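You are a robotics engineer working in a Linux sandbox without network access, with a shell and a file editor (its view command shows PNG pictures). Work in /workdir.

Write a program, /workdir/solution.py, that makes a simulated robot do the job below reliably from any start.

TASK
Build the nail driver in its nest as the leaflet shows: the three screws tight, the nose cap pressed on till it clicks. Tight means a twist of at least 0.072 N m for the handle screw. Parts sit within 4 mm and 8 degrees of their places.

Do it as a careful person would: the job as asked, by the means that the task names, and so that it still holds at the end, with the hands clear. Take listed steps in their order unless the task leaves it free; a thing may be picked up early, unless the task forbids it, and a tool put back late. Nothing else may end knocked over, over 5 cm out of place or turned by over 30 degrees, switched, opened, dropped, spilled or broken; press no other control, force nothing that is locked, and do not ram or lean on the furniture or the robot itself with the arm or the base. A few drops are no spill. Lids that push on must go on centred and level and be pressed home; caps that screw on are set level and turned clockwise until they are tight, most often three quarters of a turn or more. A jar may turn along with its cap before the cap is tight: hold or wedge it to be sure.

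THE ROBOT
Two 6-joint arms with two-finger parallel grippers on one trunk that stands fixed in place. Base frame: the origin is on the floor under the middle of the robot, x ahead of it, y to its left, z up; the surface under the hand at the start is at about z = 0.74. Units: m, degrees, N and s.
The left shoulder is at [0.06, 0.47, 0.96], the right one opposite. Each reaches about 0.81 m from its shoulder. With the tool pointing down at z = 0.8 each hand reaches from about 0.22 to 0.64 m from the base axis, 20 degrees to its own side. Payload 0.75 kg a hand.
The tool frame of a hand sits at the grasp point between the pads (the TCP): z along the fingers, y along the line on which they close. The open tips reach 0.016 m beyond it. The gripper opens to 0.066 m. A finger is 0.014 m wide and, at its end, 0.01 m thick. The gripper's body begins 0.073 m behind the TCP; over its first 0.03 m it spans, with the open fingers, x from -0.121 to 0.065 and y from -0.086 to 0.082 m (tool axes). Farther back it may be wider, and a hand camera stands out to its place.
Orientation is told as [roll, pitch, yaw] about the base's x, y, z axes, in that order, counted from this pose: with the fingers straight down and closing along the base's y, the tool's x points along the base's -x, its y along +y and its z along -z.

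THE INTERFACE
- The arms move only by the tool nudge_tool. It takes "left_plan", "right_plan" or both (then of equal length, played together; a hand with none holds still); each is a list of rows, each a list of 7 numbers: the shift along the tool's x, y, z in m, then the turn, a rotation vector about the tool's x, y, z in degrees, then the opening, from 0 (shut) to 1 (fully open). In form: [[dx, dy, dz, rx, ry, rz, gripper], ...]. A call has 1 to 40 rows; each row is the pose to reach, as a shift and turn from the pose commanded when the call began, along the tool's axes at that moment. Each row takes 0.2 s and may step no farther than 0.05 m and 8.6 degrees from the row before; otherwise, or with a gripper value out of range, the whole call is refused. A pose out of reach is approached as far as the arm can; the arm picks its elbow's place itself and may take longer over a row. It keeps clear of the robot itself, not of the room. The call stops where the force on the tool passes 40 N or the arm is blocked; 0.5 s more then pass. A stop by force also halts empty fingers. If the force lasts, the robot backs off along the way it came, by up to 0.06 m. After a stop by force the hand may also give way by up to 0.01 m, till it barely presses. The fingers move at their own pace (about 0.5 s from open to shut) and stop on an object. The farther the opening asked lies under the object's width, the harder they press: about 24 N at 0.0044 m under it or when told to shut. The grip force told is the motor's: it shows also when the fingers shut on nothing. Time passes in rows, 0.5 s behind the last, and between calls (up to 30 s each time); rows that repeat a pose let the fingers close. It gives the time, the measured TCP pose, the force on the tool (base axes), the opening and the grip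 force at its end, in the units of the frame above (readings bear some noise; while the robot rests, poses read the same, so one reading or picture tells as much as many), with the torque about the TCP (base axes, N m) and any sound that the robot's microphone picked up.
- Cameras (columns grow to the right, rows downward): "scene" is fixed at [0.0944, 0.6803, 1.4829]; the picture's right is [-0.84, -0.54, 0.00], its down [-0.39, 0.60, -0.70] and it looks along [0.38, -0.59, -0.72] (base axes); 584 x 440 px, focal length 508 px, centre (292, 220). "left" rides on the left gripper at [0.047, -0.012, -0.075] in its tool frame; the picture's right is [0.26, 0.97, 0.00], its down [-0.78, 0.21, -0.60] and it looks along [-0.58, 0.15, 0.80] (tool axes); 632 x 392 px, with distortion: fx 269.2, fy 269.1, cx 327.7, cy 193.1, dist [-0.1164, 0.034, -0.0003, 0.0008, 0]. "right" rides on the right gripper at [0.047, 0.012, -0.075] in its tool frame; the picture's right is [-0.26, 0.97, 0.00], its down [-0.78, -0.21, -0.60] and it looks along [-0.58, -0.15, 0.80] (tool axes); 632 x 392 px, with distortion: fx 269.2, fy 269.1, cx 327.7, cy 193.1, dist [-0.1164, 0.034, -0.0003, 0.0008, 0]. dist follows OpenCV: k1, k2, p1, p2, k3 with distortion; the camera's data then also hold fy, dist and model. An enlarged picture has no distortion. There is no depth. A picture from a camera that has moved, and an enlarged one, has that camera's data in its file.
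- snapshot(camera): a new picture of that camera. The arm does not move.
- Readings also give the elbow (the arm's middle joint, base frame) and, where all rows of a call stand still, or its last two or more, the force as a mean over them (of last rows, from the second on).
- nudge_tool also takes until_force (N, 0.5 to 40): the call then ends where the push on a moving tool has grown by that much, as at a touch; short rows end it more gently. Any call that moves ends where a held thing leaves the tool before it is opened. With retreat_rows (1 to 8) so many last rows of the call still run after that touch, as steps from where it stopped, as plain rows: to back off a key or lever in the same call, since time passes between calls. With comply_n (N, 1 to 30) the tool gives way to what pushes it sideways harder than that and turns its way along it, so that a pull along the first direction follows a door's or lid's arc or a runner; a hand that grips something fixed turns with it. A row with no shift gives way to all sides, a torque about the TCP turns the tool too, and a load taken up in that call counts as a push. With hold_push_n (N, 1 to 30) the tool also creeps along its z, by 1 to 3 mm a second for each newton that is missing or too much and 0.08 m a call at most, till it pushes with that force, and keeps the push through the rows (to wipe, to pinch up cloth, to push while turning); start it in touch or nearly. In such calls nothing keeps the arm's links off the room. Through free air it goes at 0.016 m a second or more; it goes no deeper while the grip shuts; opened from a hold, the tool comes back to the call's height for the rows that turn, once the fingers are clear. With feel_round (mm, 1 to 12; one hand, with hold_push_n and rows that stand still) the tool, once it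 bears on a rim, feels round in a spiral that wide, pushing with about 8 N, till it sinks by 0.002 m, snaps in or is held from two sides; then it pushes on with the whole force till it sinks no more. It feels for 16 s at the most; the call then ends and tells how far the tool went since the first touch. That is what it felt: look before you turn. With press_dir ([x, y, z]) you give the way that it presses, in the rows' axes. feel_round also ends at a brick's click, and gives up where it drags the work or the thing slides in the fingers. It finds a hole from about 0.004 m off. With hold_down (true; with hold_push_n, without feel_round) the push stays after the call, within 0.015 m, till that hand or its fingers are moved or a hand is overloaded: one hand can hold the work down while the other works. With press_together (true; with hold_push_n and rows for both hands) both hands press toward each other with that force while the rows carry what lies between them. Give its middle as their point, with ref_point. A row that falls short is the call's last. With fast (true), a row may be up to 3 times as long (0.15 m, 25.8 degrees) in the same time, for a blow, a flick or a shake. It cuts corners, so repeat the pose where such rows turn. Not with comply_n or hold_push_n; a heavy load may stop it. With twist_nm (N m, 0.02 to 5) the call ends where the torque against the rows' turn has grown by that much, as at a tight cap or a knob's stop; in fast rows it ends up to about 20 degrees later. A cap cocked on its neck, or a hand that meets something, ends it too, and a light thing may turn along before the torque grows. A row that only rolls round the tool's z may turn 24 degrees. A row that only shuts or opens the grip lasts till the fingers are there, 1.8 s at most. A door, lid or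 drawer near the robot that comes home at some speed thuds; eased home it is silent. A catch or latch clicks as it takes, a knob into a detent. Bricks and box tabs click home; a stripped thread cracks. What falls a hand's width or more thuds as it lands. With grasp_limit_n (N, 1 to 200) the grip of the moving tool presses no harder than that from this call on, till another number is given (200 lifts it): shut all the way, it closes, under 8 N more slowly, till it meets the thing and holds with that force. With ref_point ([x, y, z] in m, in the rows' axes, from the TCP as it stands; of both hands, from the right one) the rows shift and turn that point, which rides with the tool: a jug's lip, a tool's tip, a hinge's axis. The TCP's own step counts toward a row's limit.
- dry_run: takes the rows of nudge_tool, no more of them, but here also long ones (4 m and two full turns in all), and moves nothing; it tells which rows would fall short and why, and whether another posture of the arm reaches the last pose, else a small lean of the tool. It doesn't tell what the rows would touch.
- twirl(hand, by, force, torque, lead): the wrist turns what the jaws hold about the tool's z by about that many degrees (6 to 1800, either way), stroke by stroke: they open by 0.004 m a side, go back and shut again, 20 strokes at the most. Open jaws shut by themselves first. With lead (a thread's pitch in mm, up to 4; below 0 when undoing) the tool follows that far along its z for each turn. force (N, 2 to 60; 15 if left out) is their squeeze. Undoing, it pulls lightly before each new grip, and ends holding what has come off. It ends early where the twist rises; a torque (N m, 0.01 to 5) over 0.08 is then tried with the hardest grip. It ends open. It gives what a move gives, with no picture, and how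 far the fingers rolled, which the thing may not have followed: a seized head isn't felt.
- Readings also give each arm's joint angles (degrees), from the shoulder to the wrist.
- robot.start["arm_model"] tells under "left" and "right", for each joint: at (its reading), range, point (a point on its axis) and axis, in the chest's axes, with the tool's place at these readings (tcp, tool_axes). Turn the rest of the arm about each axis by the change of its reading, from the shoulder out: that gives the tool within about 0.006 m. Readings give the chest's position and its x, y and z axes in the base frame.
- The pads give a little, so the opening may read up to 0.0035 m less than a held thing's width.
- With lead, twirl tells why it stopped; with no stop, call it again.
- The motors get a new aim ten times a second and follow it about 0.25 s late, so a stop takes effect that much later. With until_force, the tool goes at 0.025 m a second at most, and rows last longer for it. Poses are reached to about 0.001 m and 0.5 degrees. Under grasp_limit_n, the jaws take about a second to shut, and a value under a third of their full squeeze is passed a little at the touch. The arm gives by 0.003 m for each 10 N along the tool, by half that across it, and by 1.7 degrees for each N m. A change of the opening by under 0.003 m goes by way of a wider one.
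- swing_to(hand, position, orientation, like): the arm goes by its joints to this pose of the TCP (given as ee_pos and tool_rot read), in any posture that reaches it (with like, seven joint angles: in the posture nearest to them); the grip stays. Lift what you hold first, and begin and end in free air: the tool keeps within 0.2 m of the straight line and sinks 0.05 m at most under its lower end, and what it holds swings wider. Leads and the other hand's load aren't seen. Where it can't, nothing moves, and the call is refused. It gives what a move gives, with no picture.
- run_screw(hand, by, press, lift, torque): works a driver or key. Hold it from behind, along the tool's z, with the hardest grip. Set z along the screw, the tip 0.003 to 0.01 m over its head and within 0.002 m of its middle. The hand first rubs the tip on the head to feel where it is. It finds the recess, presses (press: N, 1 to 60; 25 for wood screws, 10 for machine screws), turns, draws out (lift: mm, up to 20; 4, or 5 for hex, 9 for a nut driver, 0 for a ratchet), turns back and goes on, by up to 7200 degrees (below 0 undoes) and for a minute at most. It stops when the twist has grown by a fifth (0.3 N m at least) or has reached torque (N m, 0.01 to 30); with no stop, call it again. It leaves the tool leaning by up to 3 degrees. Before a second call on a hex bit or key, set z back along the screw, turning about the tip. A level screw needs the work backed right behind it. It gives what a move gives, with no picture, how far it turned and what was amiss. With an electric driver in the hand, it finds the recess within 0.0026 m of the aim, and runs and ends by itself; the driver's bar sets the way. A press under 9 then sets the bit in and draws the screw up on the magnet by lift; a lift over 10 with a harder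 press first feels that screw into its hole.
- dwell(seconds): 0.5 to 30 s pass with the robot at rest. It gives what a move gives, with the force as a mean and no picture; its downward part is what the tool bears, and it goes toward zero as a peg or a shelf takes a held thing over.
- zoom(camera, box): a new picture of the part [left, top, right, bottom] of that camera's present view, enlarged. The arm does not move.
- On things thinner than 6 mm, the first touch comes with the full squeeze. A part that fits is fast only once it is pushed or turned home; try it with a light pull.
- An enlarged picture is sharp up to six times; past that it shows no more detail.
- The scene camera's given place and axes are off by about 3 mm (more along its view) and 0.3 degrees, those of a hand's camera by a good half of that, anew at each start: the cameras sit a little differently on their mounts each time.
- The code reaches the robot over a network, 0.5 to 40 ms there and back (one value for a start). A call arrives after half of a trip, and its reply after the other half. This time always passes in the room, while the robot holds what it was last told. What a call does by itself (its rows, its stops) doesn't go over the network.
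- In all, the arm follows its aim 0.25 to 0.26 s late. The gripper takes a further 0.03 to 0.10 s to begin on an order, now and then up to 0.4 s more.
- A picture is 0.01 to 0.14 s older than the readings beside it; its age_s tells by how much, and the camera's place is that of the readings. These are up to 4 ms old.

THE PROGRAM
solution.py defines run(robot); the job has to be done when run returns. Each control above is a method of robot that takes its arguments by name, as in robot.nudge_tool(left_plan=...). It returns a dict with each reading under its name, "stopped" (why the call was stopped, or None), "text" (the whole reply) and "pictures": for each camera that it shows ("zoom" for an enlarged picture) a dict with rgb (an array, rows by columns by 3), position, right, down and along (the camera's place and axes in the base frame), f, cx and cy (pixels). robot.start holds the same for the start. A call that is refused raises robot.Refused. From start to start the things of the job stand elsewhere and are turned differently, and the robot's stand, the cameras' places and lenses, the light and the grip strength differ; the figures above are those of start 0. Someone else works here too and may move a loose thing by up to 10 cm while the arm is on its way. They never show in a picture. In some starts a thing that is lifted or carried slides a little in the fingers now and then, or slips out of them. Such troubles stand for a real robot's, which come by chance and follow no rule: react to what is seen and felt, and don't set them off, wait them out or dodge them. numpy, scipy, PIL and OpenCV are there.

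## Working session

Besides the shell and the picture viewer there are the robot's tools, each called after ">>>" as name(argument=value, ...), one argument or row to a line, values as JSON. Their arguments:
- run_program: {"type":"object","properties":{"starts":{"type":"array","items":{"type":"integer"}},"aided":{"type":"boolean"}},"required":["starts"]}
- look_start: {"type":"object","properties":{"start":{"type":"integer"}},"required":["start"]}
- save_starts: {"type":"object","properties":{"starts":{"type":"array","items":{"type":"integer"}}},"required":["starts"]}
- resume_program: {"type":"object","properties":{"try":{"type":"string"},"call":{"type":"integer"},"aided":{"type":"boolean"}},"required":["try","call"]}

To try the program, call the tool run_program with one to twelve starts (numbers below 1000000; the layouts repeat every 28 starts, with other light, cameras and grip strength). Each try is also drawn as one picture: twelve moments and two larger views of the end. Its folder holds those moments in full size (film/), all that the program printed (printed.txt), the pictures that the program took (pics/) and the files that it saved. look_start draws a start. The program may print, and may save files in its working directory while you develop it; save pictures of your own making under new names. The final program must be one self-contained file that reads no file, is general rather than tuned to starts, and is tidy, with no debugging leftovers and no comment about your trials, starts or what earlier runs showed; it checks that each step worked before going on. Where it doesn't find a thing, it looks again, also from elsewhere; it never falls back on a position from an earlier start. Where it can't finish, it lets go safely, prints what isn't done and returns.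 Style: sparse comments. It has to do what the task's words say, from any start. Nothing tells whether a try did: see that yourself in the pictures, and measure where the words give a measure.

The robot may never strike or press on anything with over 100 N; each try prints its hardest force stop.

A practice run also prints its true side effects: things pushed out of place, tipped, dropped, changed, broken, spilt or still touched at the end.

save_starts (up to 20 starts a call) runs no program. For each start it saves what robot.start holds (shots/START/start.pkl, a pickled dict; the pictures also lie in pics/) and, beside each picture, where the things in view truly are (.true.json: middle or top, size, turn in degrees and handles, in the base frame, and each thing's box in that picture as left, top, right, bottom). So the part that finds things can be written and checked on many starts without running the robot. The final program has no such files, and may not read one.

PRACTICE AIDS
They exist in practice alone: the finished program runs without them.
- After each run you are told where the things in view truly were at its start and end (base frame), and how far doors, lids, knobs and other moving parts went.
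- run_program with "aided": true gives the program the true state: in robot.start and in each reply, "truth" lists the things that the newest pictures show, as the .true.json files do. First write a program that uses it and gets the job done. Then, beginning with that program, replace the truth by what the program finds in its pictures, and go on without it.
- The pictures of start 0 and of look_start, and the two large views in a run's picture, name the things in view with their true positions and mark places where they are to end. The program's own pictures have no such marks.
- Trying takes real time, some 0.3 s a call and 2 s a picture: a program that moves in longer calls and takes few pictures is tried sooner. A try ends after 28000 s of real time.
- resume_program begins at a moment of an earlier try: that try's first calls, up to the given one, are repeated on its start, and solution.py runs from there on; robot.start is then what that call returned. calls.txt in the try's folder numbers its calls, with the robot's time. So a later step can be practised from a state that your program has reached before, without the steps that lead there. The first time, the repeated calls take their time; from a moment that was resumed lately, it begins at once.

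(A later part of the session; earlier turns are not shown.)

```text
truly, at the start (base frame, m): pegged handle half middle [0.423, 0.319, 0.751], turned -87.0 degrees; collared nail tube middle [0.599, -0.035, 0.762], turned -21.0 degrees; brass ram middle [0.559, 0.025, 0.757], turned -22.0 degrees; ram spring middle [0.532, -0.045, 0.757], turned -22.0 degrees; nylon buffer middle [0.511, -0.096, 0.759], turned -22.0 degrees; release button middle [0.585, 0.162, 0.747], turned -23.0 degrees; button spring middle [0.495, -0.138, 0.752], turned -22.0 degrees; drilled handle half middle [0.602, 0.312, 0.749], turned 1.0 degrees; handle screw middle [0.362, -0.067, 0.754], turned -51.0 degrees; handle screw middle [0.387, 0.219, 0.754], turned 100.0 degrees; handle screw middle [0.727, -0.21, 0.754], turned 65.0 degrees; chrome nose cap middle [0.554, -0.151, 0.759], turned -21.0 degrees; screw stand middle [0.362, -0.185, 0.751], turned -90.0 degrees; electric cross screwdriver middle [0.52, -0.314, 0.899], turned -58.0 degrees; cross screwdriver middle [0.597, -0.267, 0.837], turned -58.0 degrees; works board middle [0.56, -0.06, 0.749], turned -112.0 degrees
truly, at the end (base frame, m): pegged handle half middle [0.42, 0.09, 0.757], turned -90.0 degrees; collared nail tube middle [0.462, -0.027, 0.763], turned 177.0 degrees; brass ram middle [0.463, 0.069, 0.763], turned 0.0 degrees; ram spring middle [0.463, 0.114, 0.762], turned 0.0 degrees; nylon buffer middle [0.462, 0.14, 0.762], turned 0.0 degrees; release button middle [0.422, 0.123, 0.763], turned -90.0 degrees; button spring middle [0.422, 0.144, 0.763], turned 0.0 degrees; drilled handle half middle [0.42, 0.09, 0.771], turned -90.0 degrees; handle screw middle [0.368, 0.14, 0.769], turned -81.0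 degrees; chrome nose cap middle [0.462, -0.089, 0.762], turned 174.0 degrees; electric cross screwdriver middle [0.501, -0.328, 0.899], turned -56.0 degrees; pillar spacer middle [0.372, -0.48, 0.755], turned -90.0 degrees; pillar spacer middle [0.372, -0.545, 0.755], turned -90.0 degrees; yellow die spring middle [0.442, -0.474, 0.758], turned -90.0 degrees; yellow die spring middle [0.442, -0.539, 0.758], turned -90.0 degrees; rusty striker middle [0.442, 0.68, 0.792], turned -90.0 degrees
truly, parts that move: way bar (green end pushed in: it drives in; red: o slides from -5 (shut) to 5 (open) mm: 5 at the start, 5 to 5 on the way, 5 at the end; electric cross screwdriver shaft turns from 0 (shut) to 360 (open) degrees: -0 at the start, -0 to -0 on the way, -0 at the end; electric cross screwdriver shaft turns from 0 (shut) to 360 (open) degrees: -0.1 at the start, -0.1 to -0.1 on the way, -0.1 at the end; electric cross screwdriver shaft turns from 0 (shut) to 360 (open) degrees: -0.1 at the start, -0.1 to -0.1 on the way, -0.1 at the end; electric cross screwdriver shaft turns from 0 (shut) to 360 (open) degrees: -0.1 at the start, -0.1 to -0.1 on the way, -0.1 at the end; electric cross screwdriver shaft turns from 0 (shut) to 360 (open) degrees: -0.1 at the start, -0.1 to -0.1 on the way, -0.1 at the end; electric cross screwdriver shaft turns from 0 (shut) to 360 (open) degrees: -0.1 at the start, -0.1 to -0.1 on the way, -0.1 at the end; electric cross screwdriver shaft turns from 0 (shut) to 360 (open) degrees: -0.1 at the start, -0.1 to -0.1 on the way, -0.1 at the end
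The nail driver is built.

start 2004: the program ran to its end; ended at 498 s after 183 calls; force stops 0; side effects: none; picture: runs/046_start2004/film.png
truly, at the start (base frame, m): pegged handle half middle [0.326, 0.267, 0.751], turned -95.0 degrees; collared nail tube middle [0.528, -0.038, 0.762], turned 2.0 degrees; brass ram middle [0.468, 0.001, 0.757], turned 2.0 degrees; ram spring middle [0.471, -0.074, 0.757], turned 2.0 degrees; nylon buffer middle [0.473, -0.129, 0.759], turned 2.0 degrees; release button middle [0.341, -0.069, 0.747], turned -2.0 degrees; button spring middle [0.474, -0.174, 0.752], turned 2.0 degrees; drilled handle half middle [0.565, 0.378, 0.749], turned 78.0 degrees; handle screw middle [0.346, 0.115, 0.76], turned -14.0 degrees; handle screw middle [0.265, -0.085, 0.754], turned 61.0 degrees; handle screw middle [0.413, -0.137, 0.754], turned -158.0 degrees; chrome nose cap middle [0.534, -0.163, 0.759], turned 2.0 degrees; electric cross screwdriver middle [0.427, -0.266, 0.899], turned -91.0 degrees; screw stand middle [0.277, -0.166, 0.751], turned -95.0 degrees; cross screwdriver middle [0.517, -0.268, 0.837], turned -91.0 degrees; works board middle [0.503, -0.077, 0.749], turned -88.0 degrees
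truly, at the end (base frame, m): pegged handle half middle [0.326, 0.267, 0.751], turned -95.0 degrees; collared nail tube middle [0.528, -0.038, 0.762], turned 2.0 degrees; brass ram middle [0.468, 0.001, 0.757], turned 2.0 degrees; ram spring middle [0.471, -0.074, 0.757], turned 2.0 degrees; nylon buffer middle [0.473, -0.129, 0.759], turned 2.0 degrees; release button middle [0.341, -0.069, 0.747], turned -2.0 degrees; drilled handle half middle [0.565, 0.378, 0.749], turned 78.0 degrees; handle screw middle [0.425, 0.103, 0.754], turned -91.0 degrees; handle screw middle [0.413, -0.137, 0.754], turned -158.0 degrees; chrome nose cap middle [0.534, -0.163, 0.759], turned 2.0 degrees; electric cross screwdriver middle [0.427, -0.266, 0.899], turned -91.0 degrees; yellow die spring middle [0.342, -0.539, 0.758], turned -90.0 degrees; yellow die spring middle [0.342, -0.474, 0.758], turned -90.0 degrees; pillar spacer middle [0.272, -0.48, 0.755], turned -90.0 degrees; pillar spacer middle [0.272, -0.545, 0.755], turned -90.0 degrees; rusty striker middle [0.342, 0.68, 0.792], turned -90.0 degrees
truly, parts that move: way bar (green end pushed in: it drives in; red: o slides from -5 (shut) to 5 (open) mm: 5 at the start, 5 to 5 on the way, 5 at the end; electric cross screwdriver shaft turns from 0 (shut) to 360 (open) degrees: -0 at the start, -0 to -0 on the way, -0 at the end
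Stopped: a screw is in the way and out of reach
Not done: the pegged half is not in its place
Not done: the tube is not in its place
Not done: the buffer is not in its place
Not done: the ram is not in its place
Not done: the ram spring is not in its place
Not done: the button spring is not in its place
Not done: the button is not in its place
Not done: the drilled half is not in its place
Not done: the screw is not in its place
Not done: the screw is not in its place
Not done: the screw is not in its place
Not done: the cap is not in its place
Not done: a screw is not tight
Not done: a screw is not tight
Not done: a screw is not tight
Not done: the cap has not clicked

start 2005: the program ran to its end; ended at 1497 s after 771 calls; force stops 0; side effects: none; picture: runs/046_start2005/film.png
truly, at the start (base frame, m): pegged handle half middle [0.399, 0.355, 0.751], turned -172.0 degrees; collared nail tube middle [0.607, -0.111, 0.762], turned 8.0 degrees; brass ram middle [0.543, -0.078, 0.757], turned 8.0 degrees; ram spring middle [0.554, -0.152, 0.757], turned 8.0 degrees; nylon buffer middle [0.561, -0.207, 0.759], turned 8.0 degrees; release button middle [0.423, 0.193, 0.747], turned 12.0 degrees; button spring middle [0.567, -0.251, 0.752], turned 8.0 degrees; drilled handle half middle [0.523, 0.175, 0.749], turned 84.0 degrees; handle screw middle [0.486, -0.234, 0.754], turned -40.0 degrees; handle screw middle [0.465, 0.041, 0.76], turned 100.0 degrees; handle screw middle [0.491, -0.163, 0.754], turned 66.0 degrees; chrome nose cap middle [0.625, -0.234, 0.759], turned 8.0 degrees; electric cross screwdriver middle [0.514, -0.361, 0.899], turned -94.0 degrees; screw stand middle [0.362, -0.285, 0.751], turned -90.0 degrees; way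 bar (green end pushed in: it drives in; red: o middle [0.509, -0.36, 0.848], slid to 0.005 (shut -0.005, open 0.005); works board middle [0.585, -0.152, 0.749], turned -82.0 degrees
truly, at the end (base frame, m): pegged handle half middle [0.419, -0.01, 0.757], turned -90.0 degrees; collared nail tube middle [0.463, -0.127, 0.763], turned 178.0 degrees; release button middle [0.422, 0.023, 0.763], turned -92.0 degrees; drilled handle half middle [0.42, -0.01, 0.771], turned -90.0 degrees; handle screw middle [0.434, -0.067, 0.769], turned -38.0 degrees; handle screw middle [0.368, 0.04, 0.769], turned 59.0 degrees; chrome nose cap middle [0.463, -0.19, 0.762], turned 176.0 degrees; electric cross screwdriver middle [0.513, -0.36, 0.899], turned -94.0 degrees; rusty striker middle [0.442, 0.58, 0.792], turned -90.0 degrees; pillar spacer middle [0.372, -0.58, 0.755], turned -90.0 degrees; striker stand middle [0.442, 0.58, 0.76], turned -90.0 degrees; yellow die spring middle [0.442, -0.574, 0.758], turned -90.0 degrees; pillar spacer middle [0.372, -0.645, 0.755], turned -90.0 degrees; cross screwdriver middle [0.603, -0.369, 0.837], turned -95.0 degrees; yellow die spring middle [0.442, -0.639, 0.758], turned -90.0 degrees; screw stand middle [0.362, -0.285, 0.751], turned -90.0 degrees
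truly, parts that move: way bar (green end pushed in: it drives in; red: o slides from -5 (shut) to 5 (open) mm: 5 at the start, 5 to 5 on the way, 5 at the end; electric cross screwdriver shaft turns from 0 (shut) to 360 (open) degrees: -0 at the start, -0 to -0 on the way, -0 at the end; electric cross screwdriver shaft turns from 0 (shut) to 360 (open) degrees: 0 at the start, 0 to 0 on the way, 0 at the end; electric cross screwdriver shaft turns from 0 (shut) to 360 (open) degrees: 0 at the start, 0 to 0 on the way, 0 at the end; electric cross screwdriver shaft turns from 0 (shut) to 360 (open) degrees: 0 at the start, 0 to 0 on the way, 0 at the end; electric cross screwdriver shaft turns from 0 (shut) to 360 (open) degrees: 0 at the start, 0 to 0 on the way, 0 at the end; electric cross screwdriver shaft turns from 0 (shut) to 360 (open) degrees: 0 at the start, 0 to 0 on the way, 0 at the end; electric cross screwdriver shaft turns from 0 (shut) to 360 (open) degrees: 0 at the start, 0 to 0 on the way, 0 at the end
The nail driver is built.

start 2006: the program ran to its end; ended at 1359 s after 751 calls; force stops 1, the hardest at 40 N; side effects: none; picture: runs/046_start2006/film.png
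truly, at the start (base frame, m): pegged handle half middle [0.361, 0.17, 0.751], turned -18.0 degrees; collared nail tube middle [0.578, -0.138, 0.762], turned -3.0 degrees; brass ram middle [0.521, -0.094, 0.757], turned -3.0 degrees; ram spring middle [0.517, -0.168, 0.757], turned -3.0 degrees; nylon buffer middle [0.514, -0.223, 0.759], turned -3.0 degrees; release button middle [0.498, 0.211, 0.747], turned -160.0 degrees; button spring middle [0.512, -0.268, 0.752], turned -3.0 degrees; drilled handle half middle [0.56, 0.075, 0.749], turned 92.0 degrees; handle screw middle [0.279, -0.168, 0.754], turned 176.0 degrees; handle screw middle [0.366, -0.104, 0.76], turned -149.0 degrees; handle screw middle [0.368, -0.228, 0.754], turned -147.0 degrees; chrome nose cap middle [0.572, -0.263, 0.759], turned -3.0 degrees; electric cross screwdriver middle [0.437, -0.394, 0.899], turned -73.0 degrees; cross screwdriver middle [0.523, -0.367, 0.837], turned -73.0 degrees; way bar (green end pushed in: it drives in; red: o middle [0.433, -0.395, 0.848], slid to 0.005 (shut -0.005, open 0.005); screwdriver block middle [0.482, -0.38, 0.775], turned -73.0 degrees
truly, at the end (base frame, m): pegged handle half middle [0.369, -0.01, 0.757], turned -90.0 degrees; collared nail tube middle [0.413, -0.127, 0.763], turned 177.0 degrees; brass ram middle [0.412, -0.031, 0.763], turned -179.0 degrees; release button middle [0.371, 0.023, 0.763], turned -90.0 degrees; drilled handle half middle [0.369, -0.01, 0.771], turned -90.0 degrees; handle screw middle [0.405, 0.056, 0.769], turned -98.0 degrees; handle screw middle [0.318, 0.04, 0.769], turned -175.0 degrees; handle screw middle [0.384, -0.067, 0.769], turned 41.0 degrees; chrome nose cap middle [0.413, -0.19, 0.762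], turned 49.0 degrees; electric cross screwdriver middle [0.437, -0.396, 0.899], turned -73.0 degrees; way bar (green end pushed in: it drives in; red: o middle [0.433, -0.397, 0.848], slid to 0.005 (shut -0.005, open 0.005); rusty striker middle [0.392, 0.58, 0.792], turned -90.0 degrees; cross screwdriver middle [0.523, -0.368, 0.837], turned -73.0 degrees; pillar spacer middle [0.322, -0.58, 0.755], turned -90.0 degrees; striker stand middle [0.392, 0.58, 0.76], turned -90.0 degrees; yellow die spring middle [0.392, -0.574, 0.758], turned -90.0 degrees
truly, parts that move: way bar (green end pushed in: it drives in; red: o slides from -5 (shut) to 5 (open) mm: 5 at the start, 5 to 5 on the way, 5 at the end; electric cross screwdriver shaft turns from 0 (shut) to 360 (open) degrees: -0 at the start, -12415.8 to -0 on the way, -12415.8 at the end; electric cross screwdriver shaft turns from 0 (shut) to 360 (open) degrees: -0 at the start, -0 to -0 on the way, -0 at the end; electric cross screwdriver shaft turns from 0 (shut) to 360 (open) degrees: -0 at the start, -0 to -0 on the way, -0 at the end; electric cross screwdriver shaft turns from 0 (shut) to 360 (open) degrees: -0 at the start, -0 to -0 on the way, -0 at the end; electric cross screwdriver shaft turns from 0 (shut) to 360 (open) degrees: -0 at the start, -0 to -0 on the way, -0 at the end; electric cross screwdriver shaft turns from 0 (shut) to 360 (open) degrees: -0 at the start, -0 to -0 on the way, -0 at the end; electric cross screwdriver shaft turns from 0 (shut) to 360 (open) degrees: -0 at the start, -0 to -0 on the way, -0 at the end
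The nail driver is built.

start 2007: the program ran to its end; ended at 1336 s after 673 calls; force stops 0; side effects: none; picture: runs/046_start2007/film.png
truly, at the start (base frame, m): pegged handle half middle [0.384, 0.079, 0.751], turned -89.0 degrees; collared nail tube middle [0.613, -0.24, 0.762], turned -2.0 degrees; brass ram middle [0.556, -0.196, 0.757], turned -3.0 degrees; ram spring middle [0.553, -0.27, 0.757], turned -3.0 degrees; nylon buffer middle [0.55, -0.325, 0.759], turned -3.0 degrees; release button middle [0.622, -0.11, 0.747], turned 61.0 degrees; drilled handle half middle [0.566, -0.006, 0.749], turned 5.0 degrees; handle screw middle [0.412, -0.308, 0.754], turned 118.0 degrees; handle screw middle [0.443, -0.368, 0.754], turned -160.0 degrees; handle screw middle [0.366, -0.263, 0.754], turned -178.0 degrees; chrome nose cap middle [0.608, -0.364, 0.759], turned -3.0 degrees; electric cross screwdriver middle [0.483, -0.493, 0.899], turned -75.0 degrees; way bar (green end pushed in: it drives in; red: o middle [0.479, -0.494, 0.848], slid to 0.005 (shut -0.005, open 0.005); cross screwdriver middle [0.57, -0.47, 0.837], turned -75.0 degrees; screw stand middle [0.362, -0.385, 0.751], turned -90.0 degrees; screwdriver block middle [0.528, -0.481, 0.775], turned -75.0 degrees
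truly, at the end (base frame, m): pegged handle half middle [0.419, -0.11, 0.757], turned -90.0 degrees; collared nail tube middle [0.461, -0.228, 0.763], turned 178.0 degrees; release button middle [0.421, -0.077, 0.763], turned -91.0 degrees; drilled handle half middle [0.419, -0.109, 0.771], turned -91.0 degrees; handle screw middle [0.368, -0.06, 0.769], turned -77.0 degrees; handle screw middle [0.433, -0.167, 0.769], turned 131.0 degrees; handle screw middle [0.456, -0.044, 0.769], turned 128.0 degrees; chrome nose cap middle [0.461, -0.29, 0.762], turned 166.0 degrees; electric cross screwdriver middle [0.484, -0.495, 0.899], turned -75.0 degrees; way bar (green end pushed in: it drives in; red: o middle [0.479, -0.496, 0.848], slid to 0.005 (shut -0.005, open 0.005); cross screwdriver middle [0.57, -0.469, 0.837], turned -75.0 degrees; rusty striker middle [0.442, 0.48, 0.792], turned -90.0 degrees; screw stand middle [0.362, -0.385, 0.751], turned -90.0 degrees; striker stand middle [0.442, 0.48, 0.76], turned -90.0 degrees; pillar spacer middle [0.372, -0.68, 0.755], turned -90.0 degrees; screwdriver block middle [0.528, -0.481, 0.775], turned -75.0 degrees
truly, parts that move: way bar (green end pushed in: it drives in; red: o slides from -5 (shut) to 5 (open) mm: 5 at the start, 5 to 5 on the way, 5 at the end; electric cross screwdriver shaft turns from 0 (shut) to 360 (open) degrees: -0 at the start, -0 to -0 on the way, -0 at the end; electric cross screwdriver shaft turns from 0 (shut) to 360 (open) degrees: -23.7 at the start, -23.7 to -23.7 on the way, -23.7 at the end; electric cross screwdriver shaft turns from 0 (shut) to 360 (open) degrees: -23.7 at the start, -23.7 to -23.7 on the way, -23.7 at the end; electric cross screwdriver shaft turns from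 0 (shut) to 360 (open) degrees: -23.7 at the start, -23.7 to -23.7 on the way, -23.7 at the end; electric cross screwdriver shaft turns from 0 (shut) to 360 (open) degrees: -23.7 at the start, -23.7 to -23.7 on the way, -23.7 at the end; electric cross screwdriver shaft turns from 0 (shut) to 360 (open) degrees: -23.7 at the start, -23.7 to -23.7 on the way, -23.7 at the end; electric cross screwdriver shaft turns from 0 (shut) to 360 (open) degrees: -23.7 at the start, -23.7 to -23.7 on the way, -23.7 at the end
The nail driver is built.

start 2008: the program ran to its end; ended at 1604 s after 968 calls; force stops 0; side effects: none; picture: runs/046_start2008/film.png
truly, at the start (base frame, m): pegged handle half middle [0.335, 0.214, 0.751], turned 58.0 degrees; collared nail tube middle [0.571, -0.238, 0.762], turned 0.0 degrees; brass ram middle [0.512, -0.197, 0.757], turned 0.0 degrees; ram spring middle [0.512, -0.271, 0.757], turned 0.0 degrees; nylon buffer middle [0.512, -0.326, 0.759], turned 0.0 degrees; release button middle [0.578, -0.092, 0.747], turned 23.0 degrees; button spring middle [0.512, -0.371, 0.752], turned 0.0 degrees; drilled handle half middle [0.542, 0.11, 0.749], turned -94.0 degrees; handle screw middle [0.472, -0.087, 0.754], turned 136.0 degrees; handle screw middle [0.392, -0.099, 0.76], turned -72.0 degrees; handle screw middle [0.35, 0.009, 0.754], turned -52.0 degrees; chrome nose cap middle [0.571, -0.362, 0.759], turned 0.0 degrees; electric cross screwdriver middle [0.512, -0.487, 0.899], turned -73.0 degrees; way bar (green end pushed in: it drives in; red: o middle [0.507, -0.488, 0.848], slid to 0.005 (shut -0.005, open 0.005); cross screwdriver middle [0.597, -0.46, 0.837], turned -73.0 degrees; screw stand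 middle [0.312, -0.385, 0.751], turned -90.0 degrees
truly, at the end (base frame, m): pegged handle half middle [0.369, -0.11, 0.757], turned -90.0 degrees; collared nail tube middle [0.412, -0.227, 0.763], turned 2.0 degrees; brass ram middle [0.412, -0.131, 0.763], turned 0.0 degrees; ram spring middle [0.412, -0.086, 0.762], turned -180.0 degrees; nylon buffer middle [0.412, -0.06, 0.763], turned 0.0 degrees; release button middle [0.371, -0.076, 0.763], turned -91.0 degrees; drilled handle half middle [0.369, -0.11, 0.771], turned -90.0 degrees; handle screw middle [0.384, -0.167, 0.769], turned 73.0 degrees; handle screw middle [0.318, -0.06, 0.769], turned 49.0 degrees; handle screw middle [0.406, -0.044, 0.769], turned -94.0 degrees; chrome nose cap middle [0.411, -0.289, 0.762], turned 25.0 degrees; electric cross screwdriver middle [0.51, -0.489, 0.899], turned -73.0 degrees; way bar (green end pushed in: it drives in; red: o middle [0.506, -0.489, 0.848], slid to 0.005 (shut -0.005, open 0.005); rusty striker middle [0.392, 0.48, 0.792], turned -90.0 degrees; cross screwdriver middle [0.596, -0.458, 0.837], turned -73.0 degrees; screw stand middle [0.312, -0.385, 0.751], turned -90.0 degrees
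truly, parts that move: way bar (green end pushed in: it drives in; red: o slides from -5 (shut) to 5 (open) mm: 5 at the start, 5 to 5 on the way, 5 at the end; electric cross screwdriver shaft turns from 0 (shut) to 360 (open) degrees: -0 at the start, -0 to -0 on the way, -0 at the end; electric cross screwdriver shaft turns from 0 (shut) to 360 (open) degrees: -0 at the start, -0 to -0 on the way, -0 at the end; electric cross screwdriver shaft turns from 0 (shut) to 360 (open) degrees: -0 at the start, -0 to -0 on the way, -0 at the end; electric cross screwdriver shaft turns from 0 (shut) to 360 (open) degrees: -0 at the start, -0 to -0 on the way, -0 at the end; electric cross screwdriver shaft turns from 0 (shut) to 360 (open) degrees: -0 at the start, -0 to -0 on the way, -0 at the end; electric cross screwdriver shaft turns from 0 (shut) to 360 (open) degrees: -0 at the start, -0 to -0 on the way, -0 at the end; electric cross screwdriver shaft turns from 0 (shut) to 360 (open) degrees: -0 at the start, -0 to -0 on the way, -0 at the end
The nail driver is built.

start 2009: the program ran to its end; ended at 2484 s after 1162 calls; force stops 0; side effects: none; picture: runs/046_start2009/film.png
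truly, at the start (base frame, m): pegged handle half middle [0.531, 0.186, 0.751], turned -89.0 degrees; collared nail tube middle [0.626, -0.074, 0.762], turned -5.0 degrees; brass ram middle [0.571, -0.028, 0.757], turned -5.0 degrees; ram spring middle [0.565, -0.102, 0.757], turned -5.0 degrees; nylon buffer middle [0.56, -0.157, 0.759], turned -5.0 degrees; release button middle [0.469, -0.173, 0.747], turned -123.0 degrees; button spring middle [0.556, -0.202, 0.752], turned -5.0 degrees; drilled handle half middle [0.632, 0.379, 0.749], turned 157.0 degrees; handle screw middle [0.517, -0.023, 0.743], turned 88.0 degrees; handle screw middle [0.314, 0.04, 0.754], turned 116.0 degrees; handle screw middle [0.336, -0.069, 0.754], turned 135.0 degrees; chrome nose cap middle [0.616, -0.198, 0.759], turned -5.0 degrees; electric cross screwdriver middle [0.458, -0.291, 0.899], turned -94.0 degrees; way bar (green end pushed in: it drives in; red: o middle [0.454, -0.291, 0.848], slid to 0.005 (shut -0.005, open 0.005); screw stand middle [0.362, -0.185, 0.751], turned -90.0 degrees; cross screwdriver middle [0.548, -0.297, 0.837], turned -94.0 degrees
truly, at the end (base frame, m): pegged handle half middle [0.419, 0.09, 0.757], turned -90.0 degrees; collared nail tube middle [0.462, -0.027, 0.763], turned 177.0 degrees; release button middle [0.422, 0.123, 0.763], turned -90.0 degrees; button spring middle [0.421, 0.143, 0.762], turned -180.0 degrees; drilled handle half middle [0.419, 0.09, 0.771], turned -90.0 degrees; chrome nose cap middle [0.462, -0.089, 0.762], turned 180.0 degrees; electric cross screwdriver middle [0.459, -0.292, 0.899], turned -94.0 degrees; pillar spacer middle [0.372, -0.48, 0.755], turned -90.0 degrees; pillar spacer middle [0.372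, -0.545, 0.755], turned -90.0 degrees; way bar (green end pushed in: it drives in; red: o middle [0.455, -0.291, 0.848], slid to 0.005 (shut -0.005, open 0.005); yellow die spring middle [0.442, -0.474, 0.758], turned -90.0 degrees; yellow die spring middle [0.442, -0.539, 0.758], turned -90.0 degrees; rusty striker middle [0.442, 0.68, 0.792], turned -90.0 degrees; cross screwdriver middle [0.549, -0.298, 0.837], turned -94.0 degrees; electric cross screwdriver shaft middle [0.46, -0.29, 0.795], turned to -11109.7 degrees (shut 0.0, open 360.0); striker stand middle [0.442, 0.68, 0.76], turned -90.0 degrees
truly, parts that move: way bar (green end pushed in: it drives in; red: o slides from -5 (shut) to 5 (open) mm: 5 at the start, 5 to 5 on the way, 5 at the end; electric cross screwdriver shaft turns from 0 (shut) to 360 (open) degrees: -0 at the start, -0 to -0 on the way, -0 at the end; electric cross screwdriver shaft turns from 0 (shut) to 360 (open) degrees: -0 at the start, -0 to -0 on the way, -0 at the end; electric cross screwdriver shaft turns from 0 (shut) to 360 (open) degrees: -0 at the start, -0 to -0 on the way, -0 at the end; electric cross screwdriver shaft turns from 0 (shut) to 360 (open) degrees: -0 at the start, -0 to -0 on the way, -0 at the end; electric cross screwdriver shaft turns from 0 (shut) to 360 (open) degrees: -0 at the start, -0 to -0 on the way, -0 at the end; electric cross screwdriver shaft turns from 0 (shut) to 360 (open) degrees: -0 at the start, -0 to -0 on the way, -0 at the end; electric cross screwdriver shaft turns from 0 (shut) to 360 (open) degrees: -0 at the start, -0 to -0 on the way, -0 at the end
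The nail driver is built.

start 2010: the program ran to its end; ended at 1326 s after 681 calls; force stops 0; side effects: none; picture: runs/046_start2010/film.png
truly, at the start (base frame, m): pegged handle half middle [0.374, 0.229, 0.751], turned -102.0 degrees; collared nail tube middle [0.548, -0.041, 0.762], turned -1.0 degrees; brass ram middle [0.49, 0.001, 0.757], turned -1.0 degrees; ram spring middle [0.488, -0.073, 0.757], turned -2.0 degrees; nylon buffer middle [0.487, -0.128, 0.759], turned -2.0 degrees; release button middle [0.314, -0.118, 0.747], turned -104.0 degrees; button spring middle [0.486, -0.173, 0.752], turned -2.0 degrees; drilled handle half middle [0.606, 0.298, 0.749], turned -158.0 degrees; handle screw middle [0.263, -0.084, 0.754], turned -80.0 degrees; handle screw middle [0.264, -0.173, 0.754], turned 42.0 degrees; handle screw middle [0.36, 0.007, 0.76], turned 141.0 degrees; chrome nose cap middle [0.546, -0.166, 0.759], turned -1.0 degrees; electric cross screwdriver middle [0.399, -0.31, 0.899], turned -113.0 degrees; way bar (green end pushed in: it drives in; red: o middle [0.395, -0.308, 0.848], slid to 0.005 (shut -0.005, open 0.005); cross screwdriver middle [0.482, -0.344, 0.837], turned -113.0 degrees; electric cross screwdriver shaft middle [0.4, -0.31, 0.795], turned to -0.0 degrees (shut 0.0, open 360.0)
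truly, at the end (base frame, m): pegged handle half middle [0.37, 0.04, 0.757], turned -90.0 degrees; collared nail tube middle [0.413, -0.077, 0.763], turned 178.0 degrees; brass ram middle [0.412, 0.018, 0.763], turned -180.0 degrees; ram spring middle [0.412, 0.063, 0.763], turned 3.0 degrees; nylon buffer middle [0.412, 0.09, 0.762], turned 0.0 degrees; release button middle [0.372, 0.074, 0.763], turned -90.0 degrees; button spring middle [0.372, 0.094, 0.763], turned -180.0 degrees; drilled handle half middle [0.369, 0.04, 0.771], turned -90.0 degrees; handle screw middle [0.385, -0.017, 0.769], turned 22.0 degrees; handle screw middle [0.318, 0.09, 0.769], turned -5.0 degrees; chrome nose cap middle [0.413, -0.14, 0.762], turned 175.0 degrees; electric cross screwdriver middle [0.403, -0.312, 0.899], turned -111.0 degrees; way bar (green end pushed in: it drives in; red: o middle [0.397, -0.309, 0.849], slid to 0.005 (shut -0.005, open 0.005); rusty striker middle [0.392, 0.63, 0.792], turned -90.0 degrees; pillar spacer middle [0.322, -0.53, 0.755], turned -90.0 degrees; yellow die spring middle [0.392, -0.524, 0.758], turned -90.0 degrees
truly, parts that move: way bar (green end pushed in: it drives in; red: o slides from -5 (shut) to 5 (open) mm: 5 at the start, 5 to 5 on the way, 5 at the end; electric cross screwdriver shaft turns from 0 (shut) to 360 (open) degrees: -0 at the start, -0 to -0 on the way, -0 at the end; electric cross screwdriver shaft turns from 0 (shut) to 360 (open) degrees: -0 at the start, -0 to -0 on the way, -0 at the end; electric cross screwdriver shaft turns from 0 (shut) to 360 (open) degrees: -0 at the start, -0 to -0 on the way, -0 at the end; electric cross screwdriver shaft turns from 0 (shut) to 360 (open) degrees: -0 at the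 start, -0 to -0 on the way, -0 at the end; electric cross screwdriver shaft turns from 0 (shut) to 360 (open) degrees: -0 at the start, -0 to -0 on the way, -0 at the end; electric cross screwdriver shaft turns from 0 (shut) to 360 (open) degrees: -0 at the start, -0 to -0 on the way, -0 at the end; electric cross screwdriver shaft turns from 0 (shut) to 360 (open) degrees: -636.1 at the start, -636.1 to -636.1 on the way, -636.1 at the end
The nail driver is built.

start 2011: the program ran to its end; ended at 1254 s after 632 calls; force stops 0; side effects: none; picture: runs/046_start2011/film.png
truly, at the start (base frame, m): pegged handle half middle [0.353, 0.233, 0.751], turned -105.0 degrees; collared nail tube middle [0.56, -0.114, 0.762], turned -3.0 degrees; brass ram middle [0.504, -0.07, 0.757], turned -3.0 degrees; ram spring middle [0.5, -0.144, 0.757], turned -3.0 degrees; nylon buffer middle [0.497, -0.199, 0.759], turned -3.0 degrees; release button middle [0.472, 0.307, 0.747], turned 95.0 degrees; button spring middle [0.494, -0.244, 0.752], turned -3.0 degrees; drilled handle half middle [0.534, 0.165, 0.749], turned -104.0 degrees; handle screw middle [0.417, -0.18, 0.754], turned 148.0 degrees; handle screw middle [0.325, -0.076, 0.76], turned 36.0 degrees; handle screw middle [0.3, -0.408, 0.754], turned -115.0 degrees; chrome nose cap middle [0.554, -0.238, 0.759], turned -3.0 degrees; electric cross screwdriver middle [0.43, -0.365, 0.899], turned -100.0 degrees; way bar (green end pushed in: it drives in; red: o middle [0.426, -0.364, 0.848], slid to 0.005 (shut -0.005, open 0.005); screw stand middle [0.312, -0.285, 0.751], turned -90.0 degrees; cross screwdriver middle [0.519, -0.381, 0.837], turned -100.0 degrees
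truly, at the end (base frame, m): pegged handle half middle [0.369, -0.01, 0.757], turned -90.0 degrees; collared nail tube middle [0.413, -0.127, 0.763], turned 3.0 degrees; nylon buffer middle [0.411, 0.04, 0.763], turned 0.0 degrees; release button middle [0.371, 0.023, 0.763], turned -90.0 degrees; button spring middle [0.371, 0.043, 0.763], turned 179.0 degrees; drilled handle half middle [0.369, -0.01, 0.771], turned -89.0 degrees; handle screw middle [0.384, -0.067, 0.769], turned 131.0 degrees; handle screw middle [0.405, 0.056, 0.769], turned -88.0 degrees; chrome nose cap middle [0.414, -0.19, 0.762], turned 159.0 degrees; electric cross screwdriver middle [0.429, -0.366, 0.899], turned -101.0 degrees; way bar (green end pushed in: it drives in; red: o middle [0.425, -0.364, 0.848], slid to 0.005 (shut -0.005, open 0.005); rusty striker middle [0.392, 0.58, 0.792], turned -90.0 degrees; pillar spacer middle [0.322, -0.58, 0.755], turned -90.0 degrees; yellow die spring middle [0.392, -0.574, 0.758], turned -90.0 degrees; striker stand middle [0.392, 0.58, 0.76], turned -90.0 degrees; pillar spacer middle [0.322, -0.645, 0.755], turned -90.0 degrees
truly, parts that move: way bar (green end pushed in: it drives in; red: o slides from -5 (shut) to 5 (open) mm: 5 at the start, 5 to 5 on the way, 5 at the end; electric cross screwdriver shaft turns from 0 (shut) to 360 (open) degrees: -0 at the start, -0 to -0 on the way, -0 at the end; electric cross screwdriver shaft turns from 0 (shut) to 360 (open) degrees: -0 at the start, -0 to -0 on the way, -0 at the end; electric cross screwdriver shaft turns from 0 (shut) to 360 (open) degrees: -0 at the start, -0 to -0 on the way, -0 at the end; electric cross screwdriver shaft turns from 0 (shut) to 360 (open) degrees: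 -0 at the start, -0 to -0 on the way, -0 at the end; electric cross screwdriver shaft turns from 0 (shut) to 360 (open) degrees: -0 at the start, -0 to -0 on the way, -0 at the end; electric cross screwdriver shaft turns from 0 (shut) to 360 (open) degrees: -0 at the start, -0 to -0 on the way, -0 at the end; electric cross screwdriver shaft turns from 0 (shut) to 360 (open) degrees: -0 at the start, -0 to -0 on the way, -0 at the end
The nail driver is built.
```

View /workdir/runs/046_start2004/film.png

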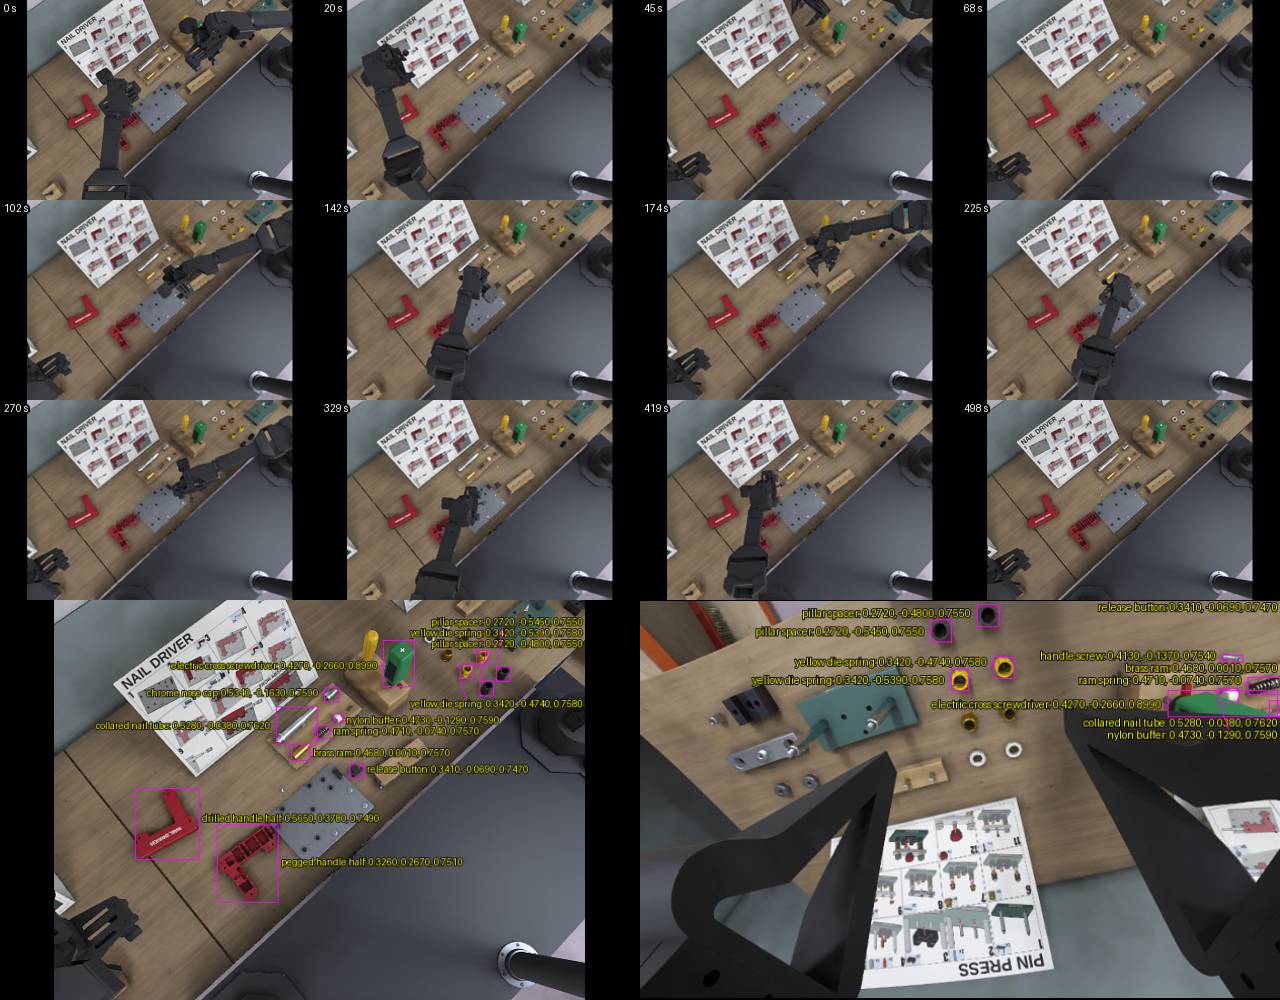

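```bash
cd /workdir; cp solution.py /tmp/solution_046.py; cp solution.py runs/solution_046.py; cp -r src /tmp/src_c17b
awk '{printf "%s:%s ", $1, substr($4,1,1)}' runs/046_start2004/calls.txt | tail -c 700; echo; ls runs/046_start2004/pics/*.png | wc -l; ls runs/046_start2004/pics/ | grep png | tail -50 | tr '\n' ' '; cat tools/mont.py
```

```text
 61:z 62:n 63:z 64:n 65:z 66:n 67:z 68:n 69:z 70:n 71:n 72:z 73:n 74:z 75:n 76:z 77:n 78:z 79:n 80:z 81:n 82:z 83:n 84:n 85:n 86:z 87:n 88:z 89:n 90:n 91:z 92:n 93:n 94:z 95:n 96:z 97:n 98:z 99:n 100:z 101:n 102:z 103:n 104:z 105:n 106:z 107:n 108:z 109:n 110:z 111:n 112:n 113:z 114:n 115:z 116:n 117:z 118:n 119:z 120:n 121:z 122:n 123:n 124:z 125:n 126:n 127:z 128:n 129:z 130:n 131:z 132:n 133:z 134:n 135:n 136:z 137:n 138:z 139:n 140:z 141:n 142:n 143:n 144:n 145:n 146:n 147:n 148:n 149:n 150:n 151:n 152:n 153:n 154:n 155:z 156:n 157:z 158:n 159:n 160:z 161:n 162:z 163:n 164:z 165:n 166:z 167:n 168:z 169:n 170:z 171:n 172:z 173:n 174:z 175:n 176:z 177:n 178:z 179:n 180:z 181:n 182:z 183:n 
80
077_zoom.png 079_zoom.png 082_zoom.png 084_zoom.png 087_zoom.png 091_zoom.png 094_zoom.png 096_zoom.png 099_zoom.png 101_zoom.png 104_zoom.png 109_zoom.png 112_zoom.png 115_zoom.png 119_zoom.png 121_zoom.png 124_zoom.png 126_zoom.png 128_zoom.png 131_zoom.png 133_zoom.png 135_zoom.png 137_zoom.png 141_zoom.png 143_zoom.png 145_zoom.png 147_zoom.png 150_zoom.png 153_zoom.png 157_zoom.png 159_zoom.png 162_zoom.png 164_zoom.png 167_zoom.png 169_zoom.png 172_zoom.png 188_zoom.png 190_zoom.png 194_zoom.png 196_zoom.png 198_zoom.png 200_zoom.png 203_zoom.png 205_zoom.png 207_zoom.png 209_zoom.png 211_zoom.png 213_zoom.png 215_zoom.png 217_zoom.png import sys
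from PIL import Image, ImageDraw
def mont(files,out,cols=3,scale=1.0):
    ims=[Image.open(f).convert('RGB') for f in files]
    ims=[i.resize((int(i.width*scale),int(i.height*scale)),Image.LANCZOS) if scale!=1 else i for i in ims]
    W=max(i.width for i in ims);H=max(i.height for i in ims)
    rows=(len(ims)+cols-1)//cols
    o=Image.new('RGB',(W*min(cols,len(ims)),H*rows))
    for k,i in enumerate(ims):
        ImageDraw.Draw(i).text((3,3),files[k].split('/')[-1],fill=(255,255,0))
        o.paste(i,((k%cols)*W,(k//cols)*H))
    o.save(out)
if __name__=='__main__':
    mont(sys.argv[4:],sys.argv[1],int(sys.argv[2]),float(sys.argv[3]))
```

```bash
cd /workdir/runs/046_start2004/pics; python /workdir/tools/mont.py /tmp/m.png 5 0.42 $(ls *.png | tail -20)
```

```text
(no output)
```

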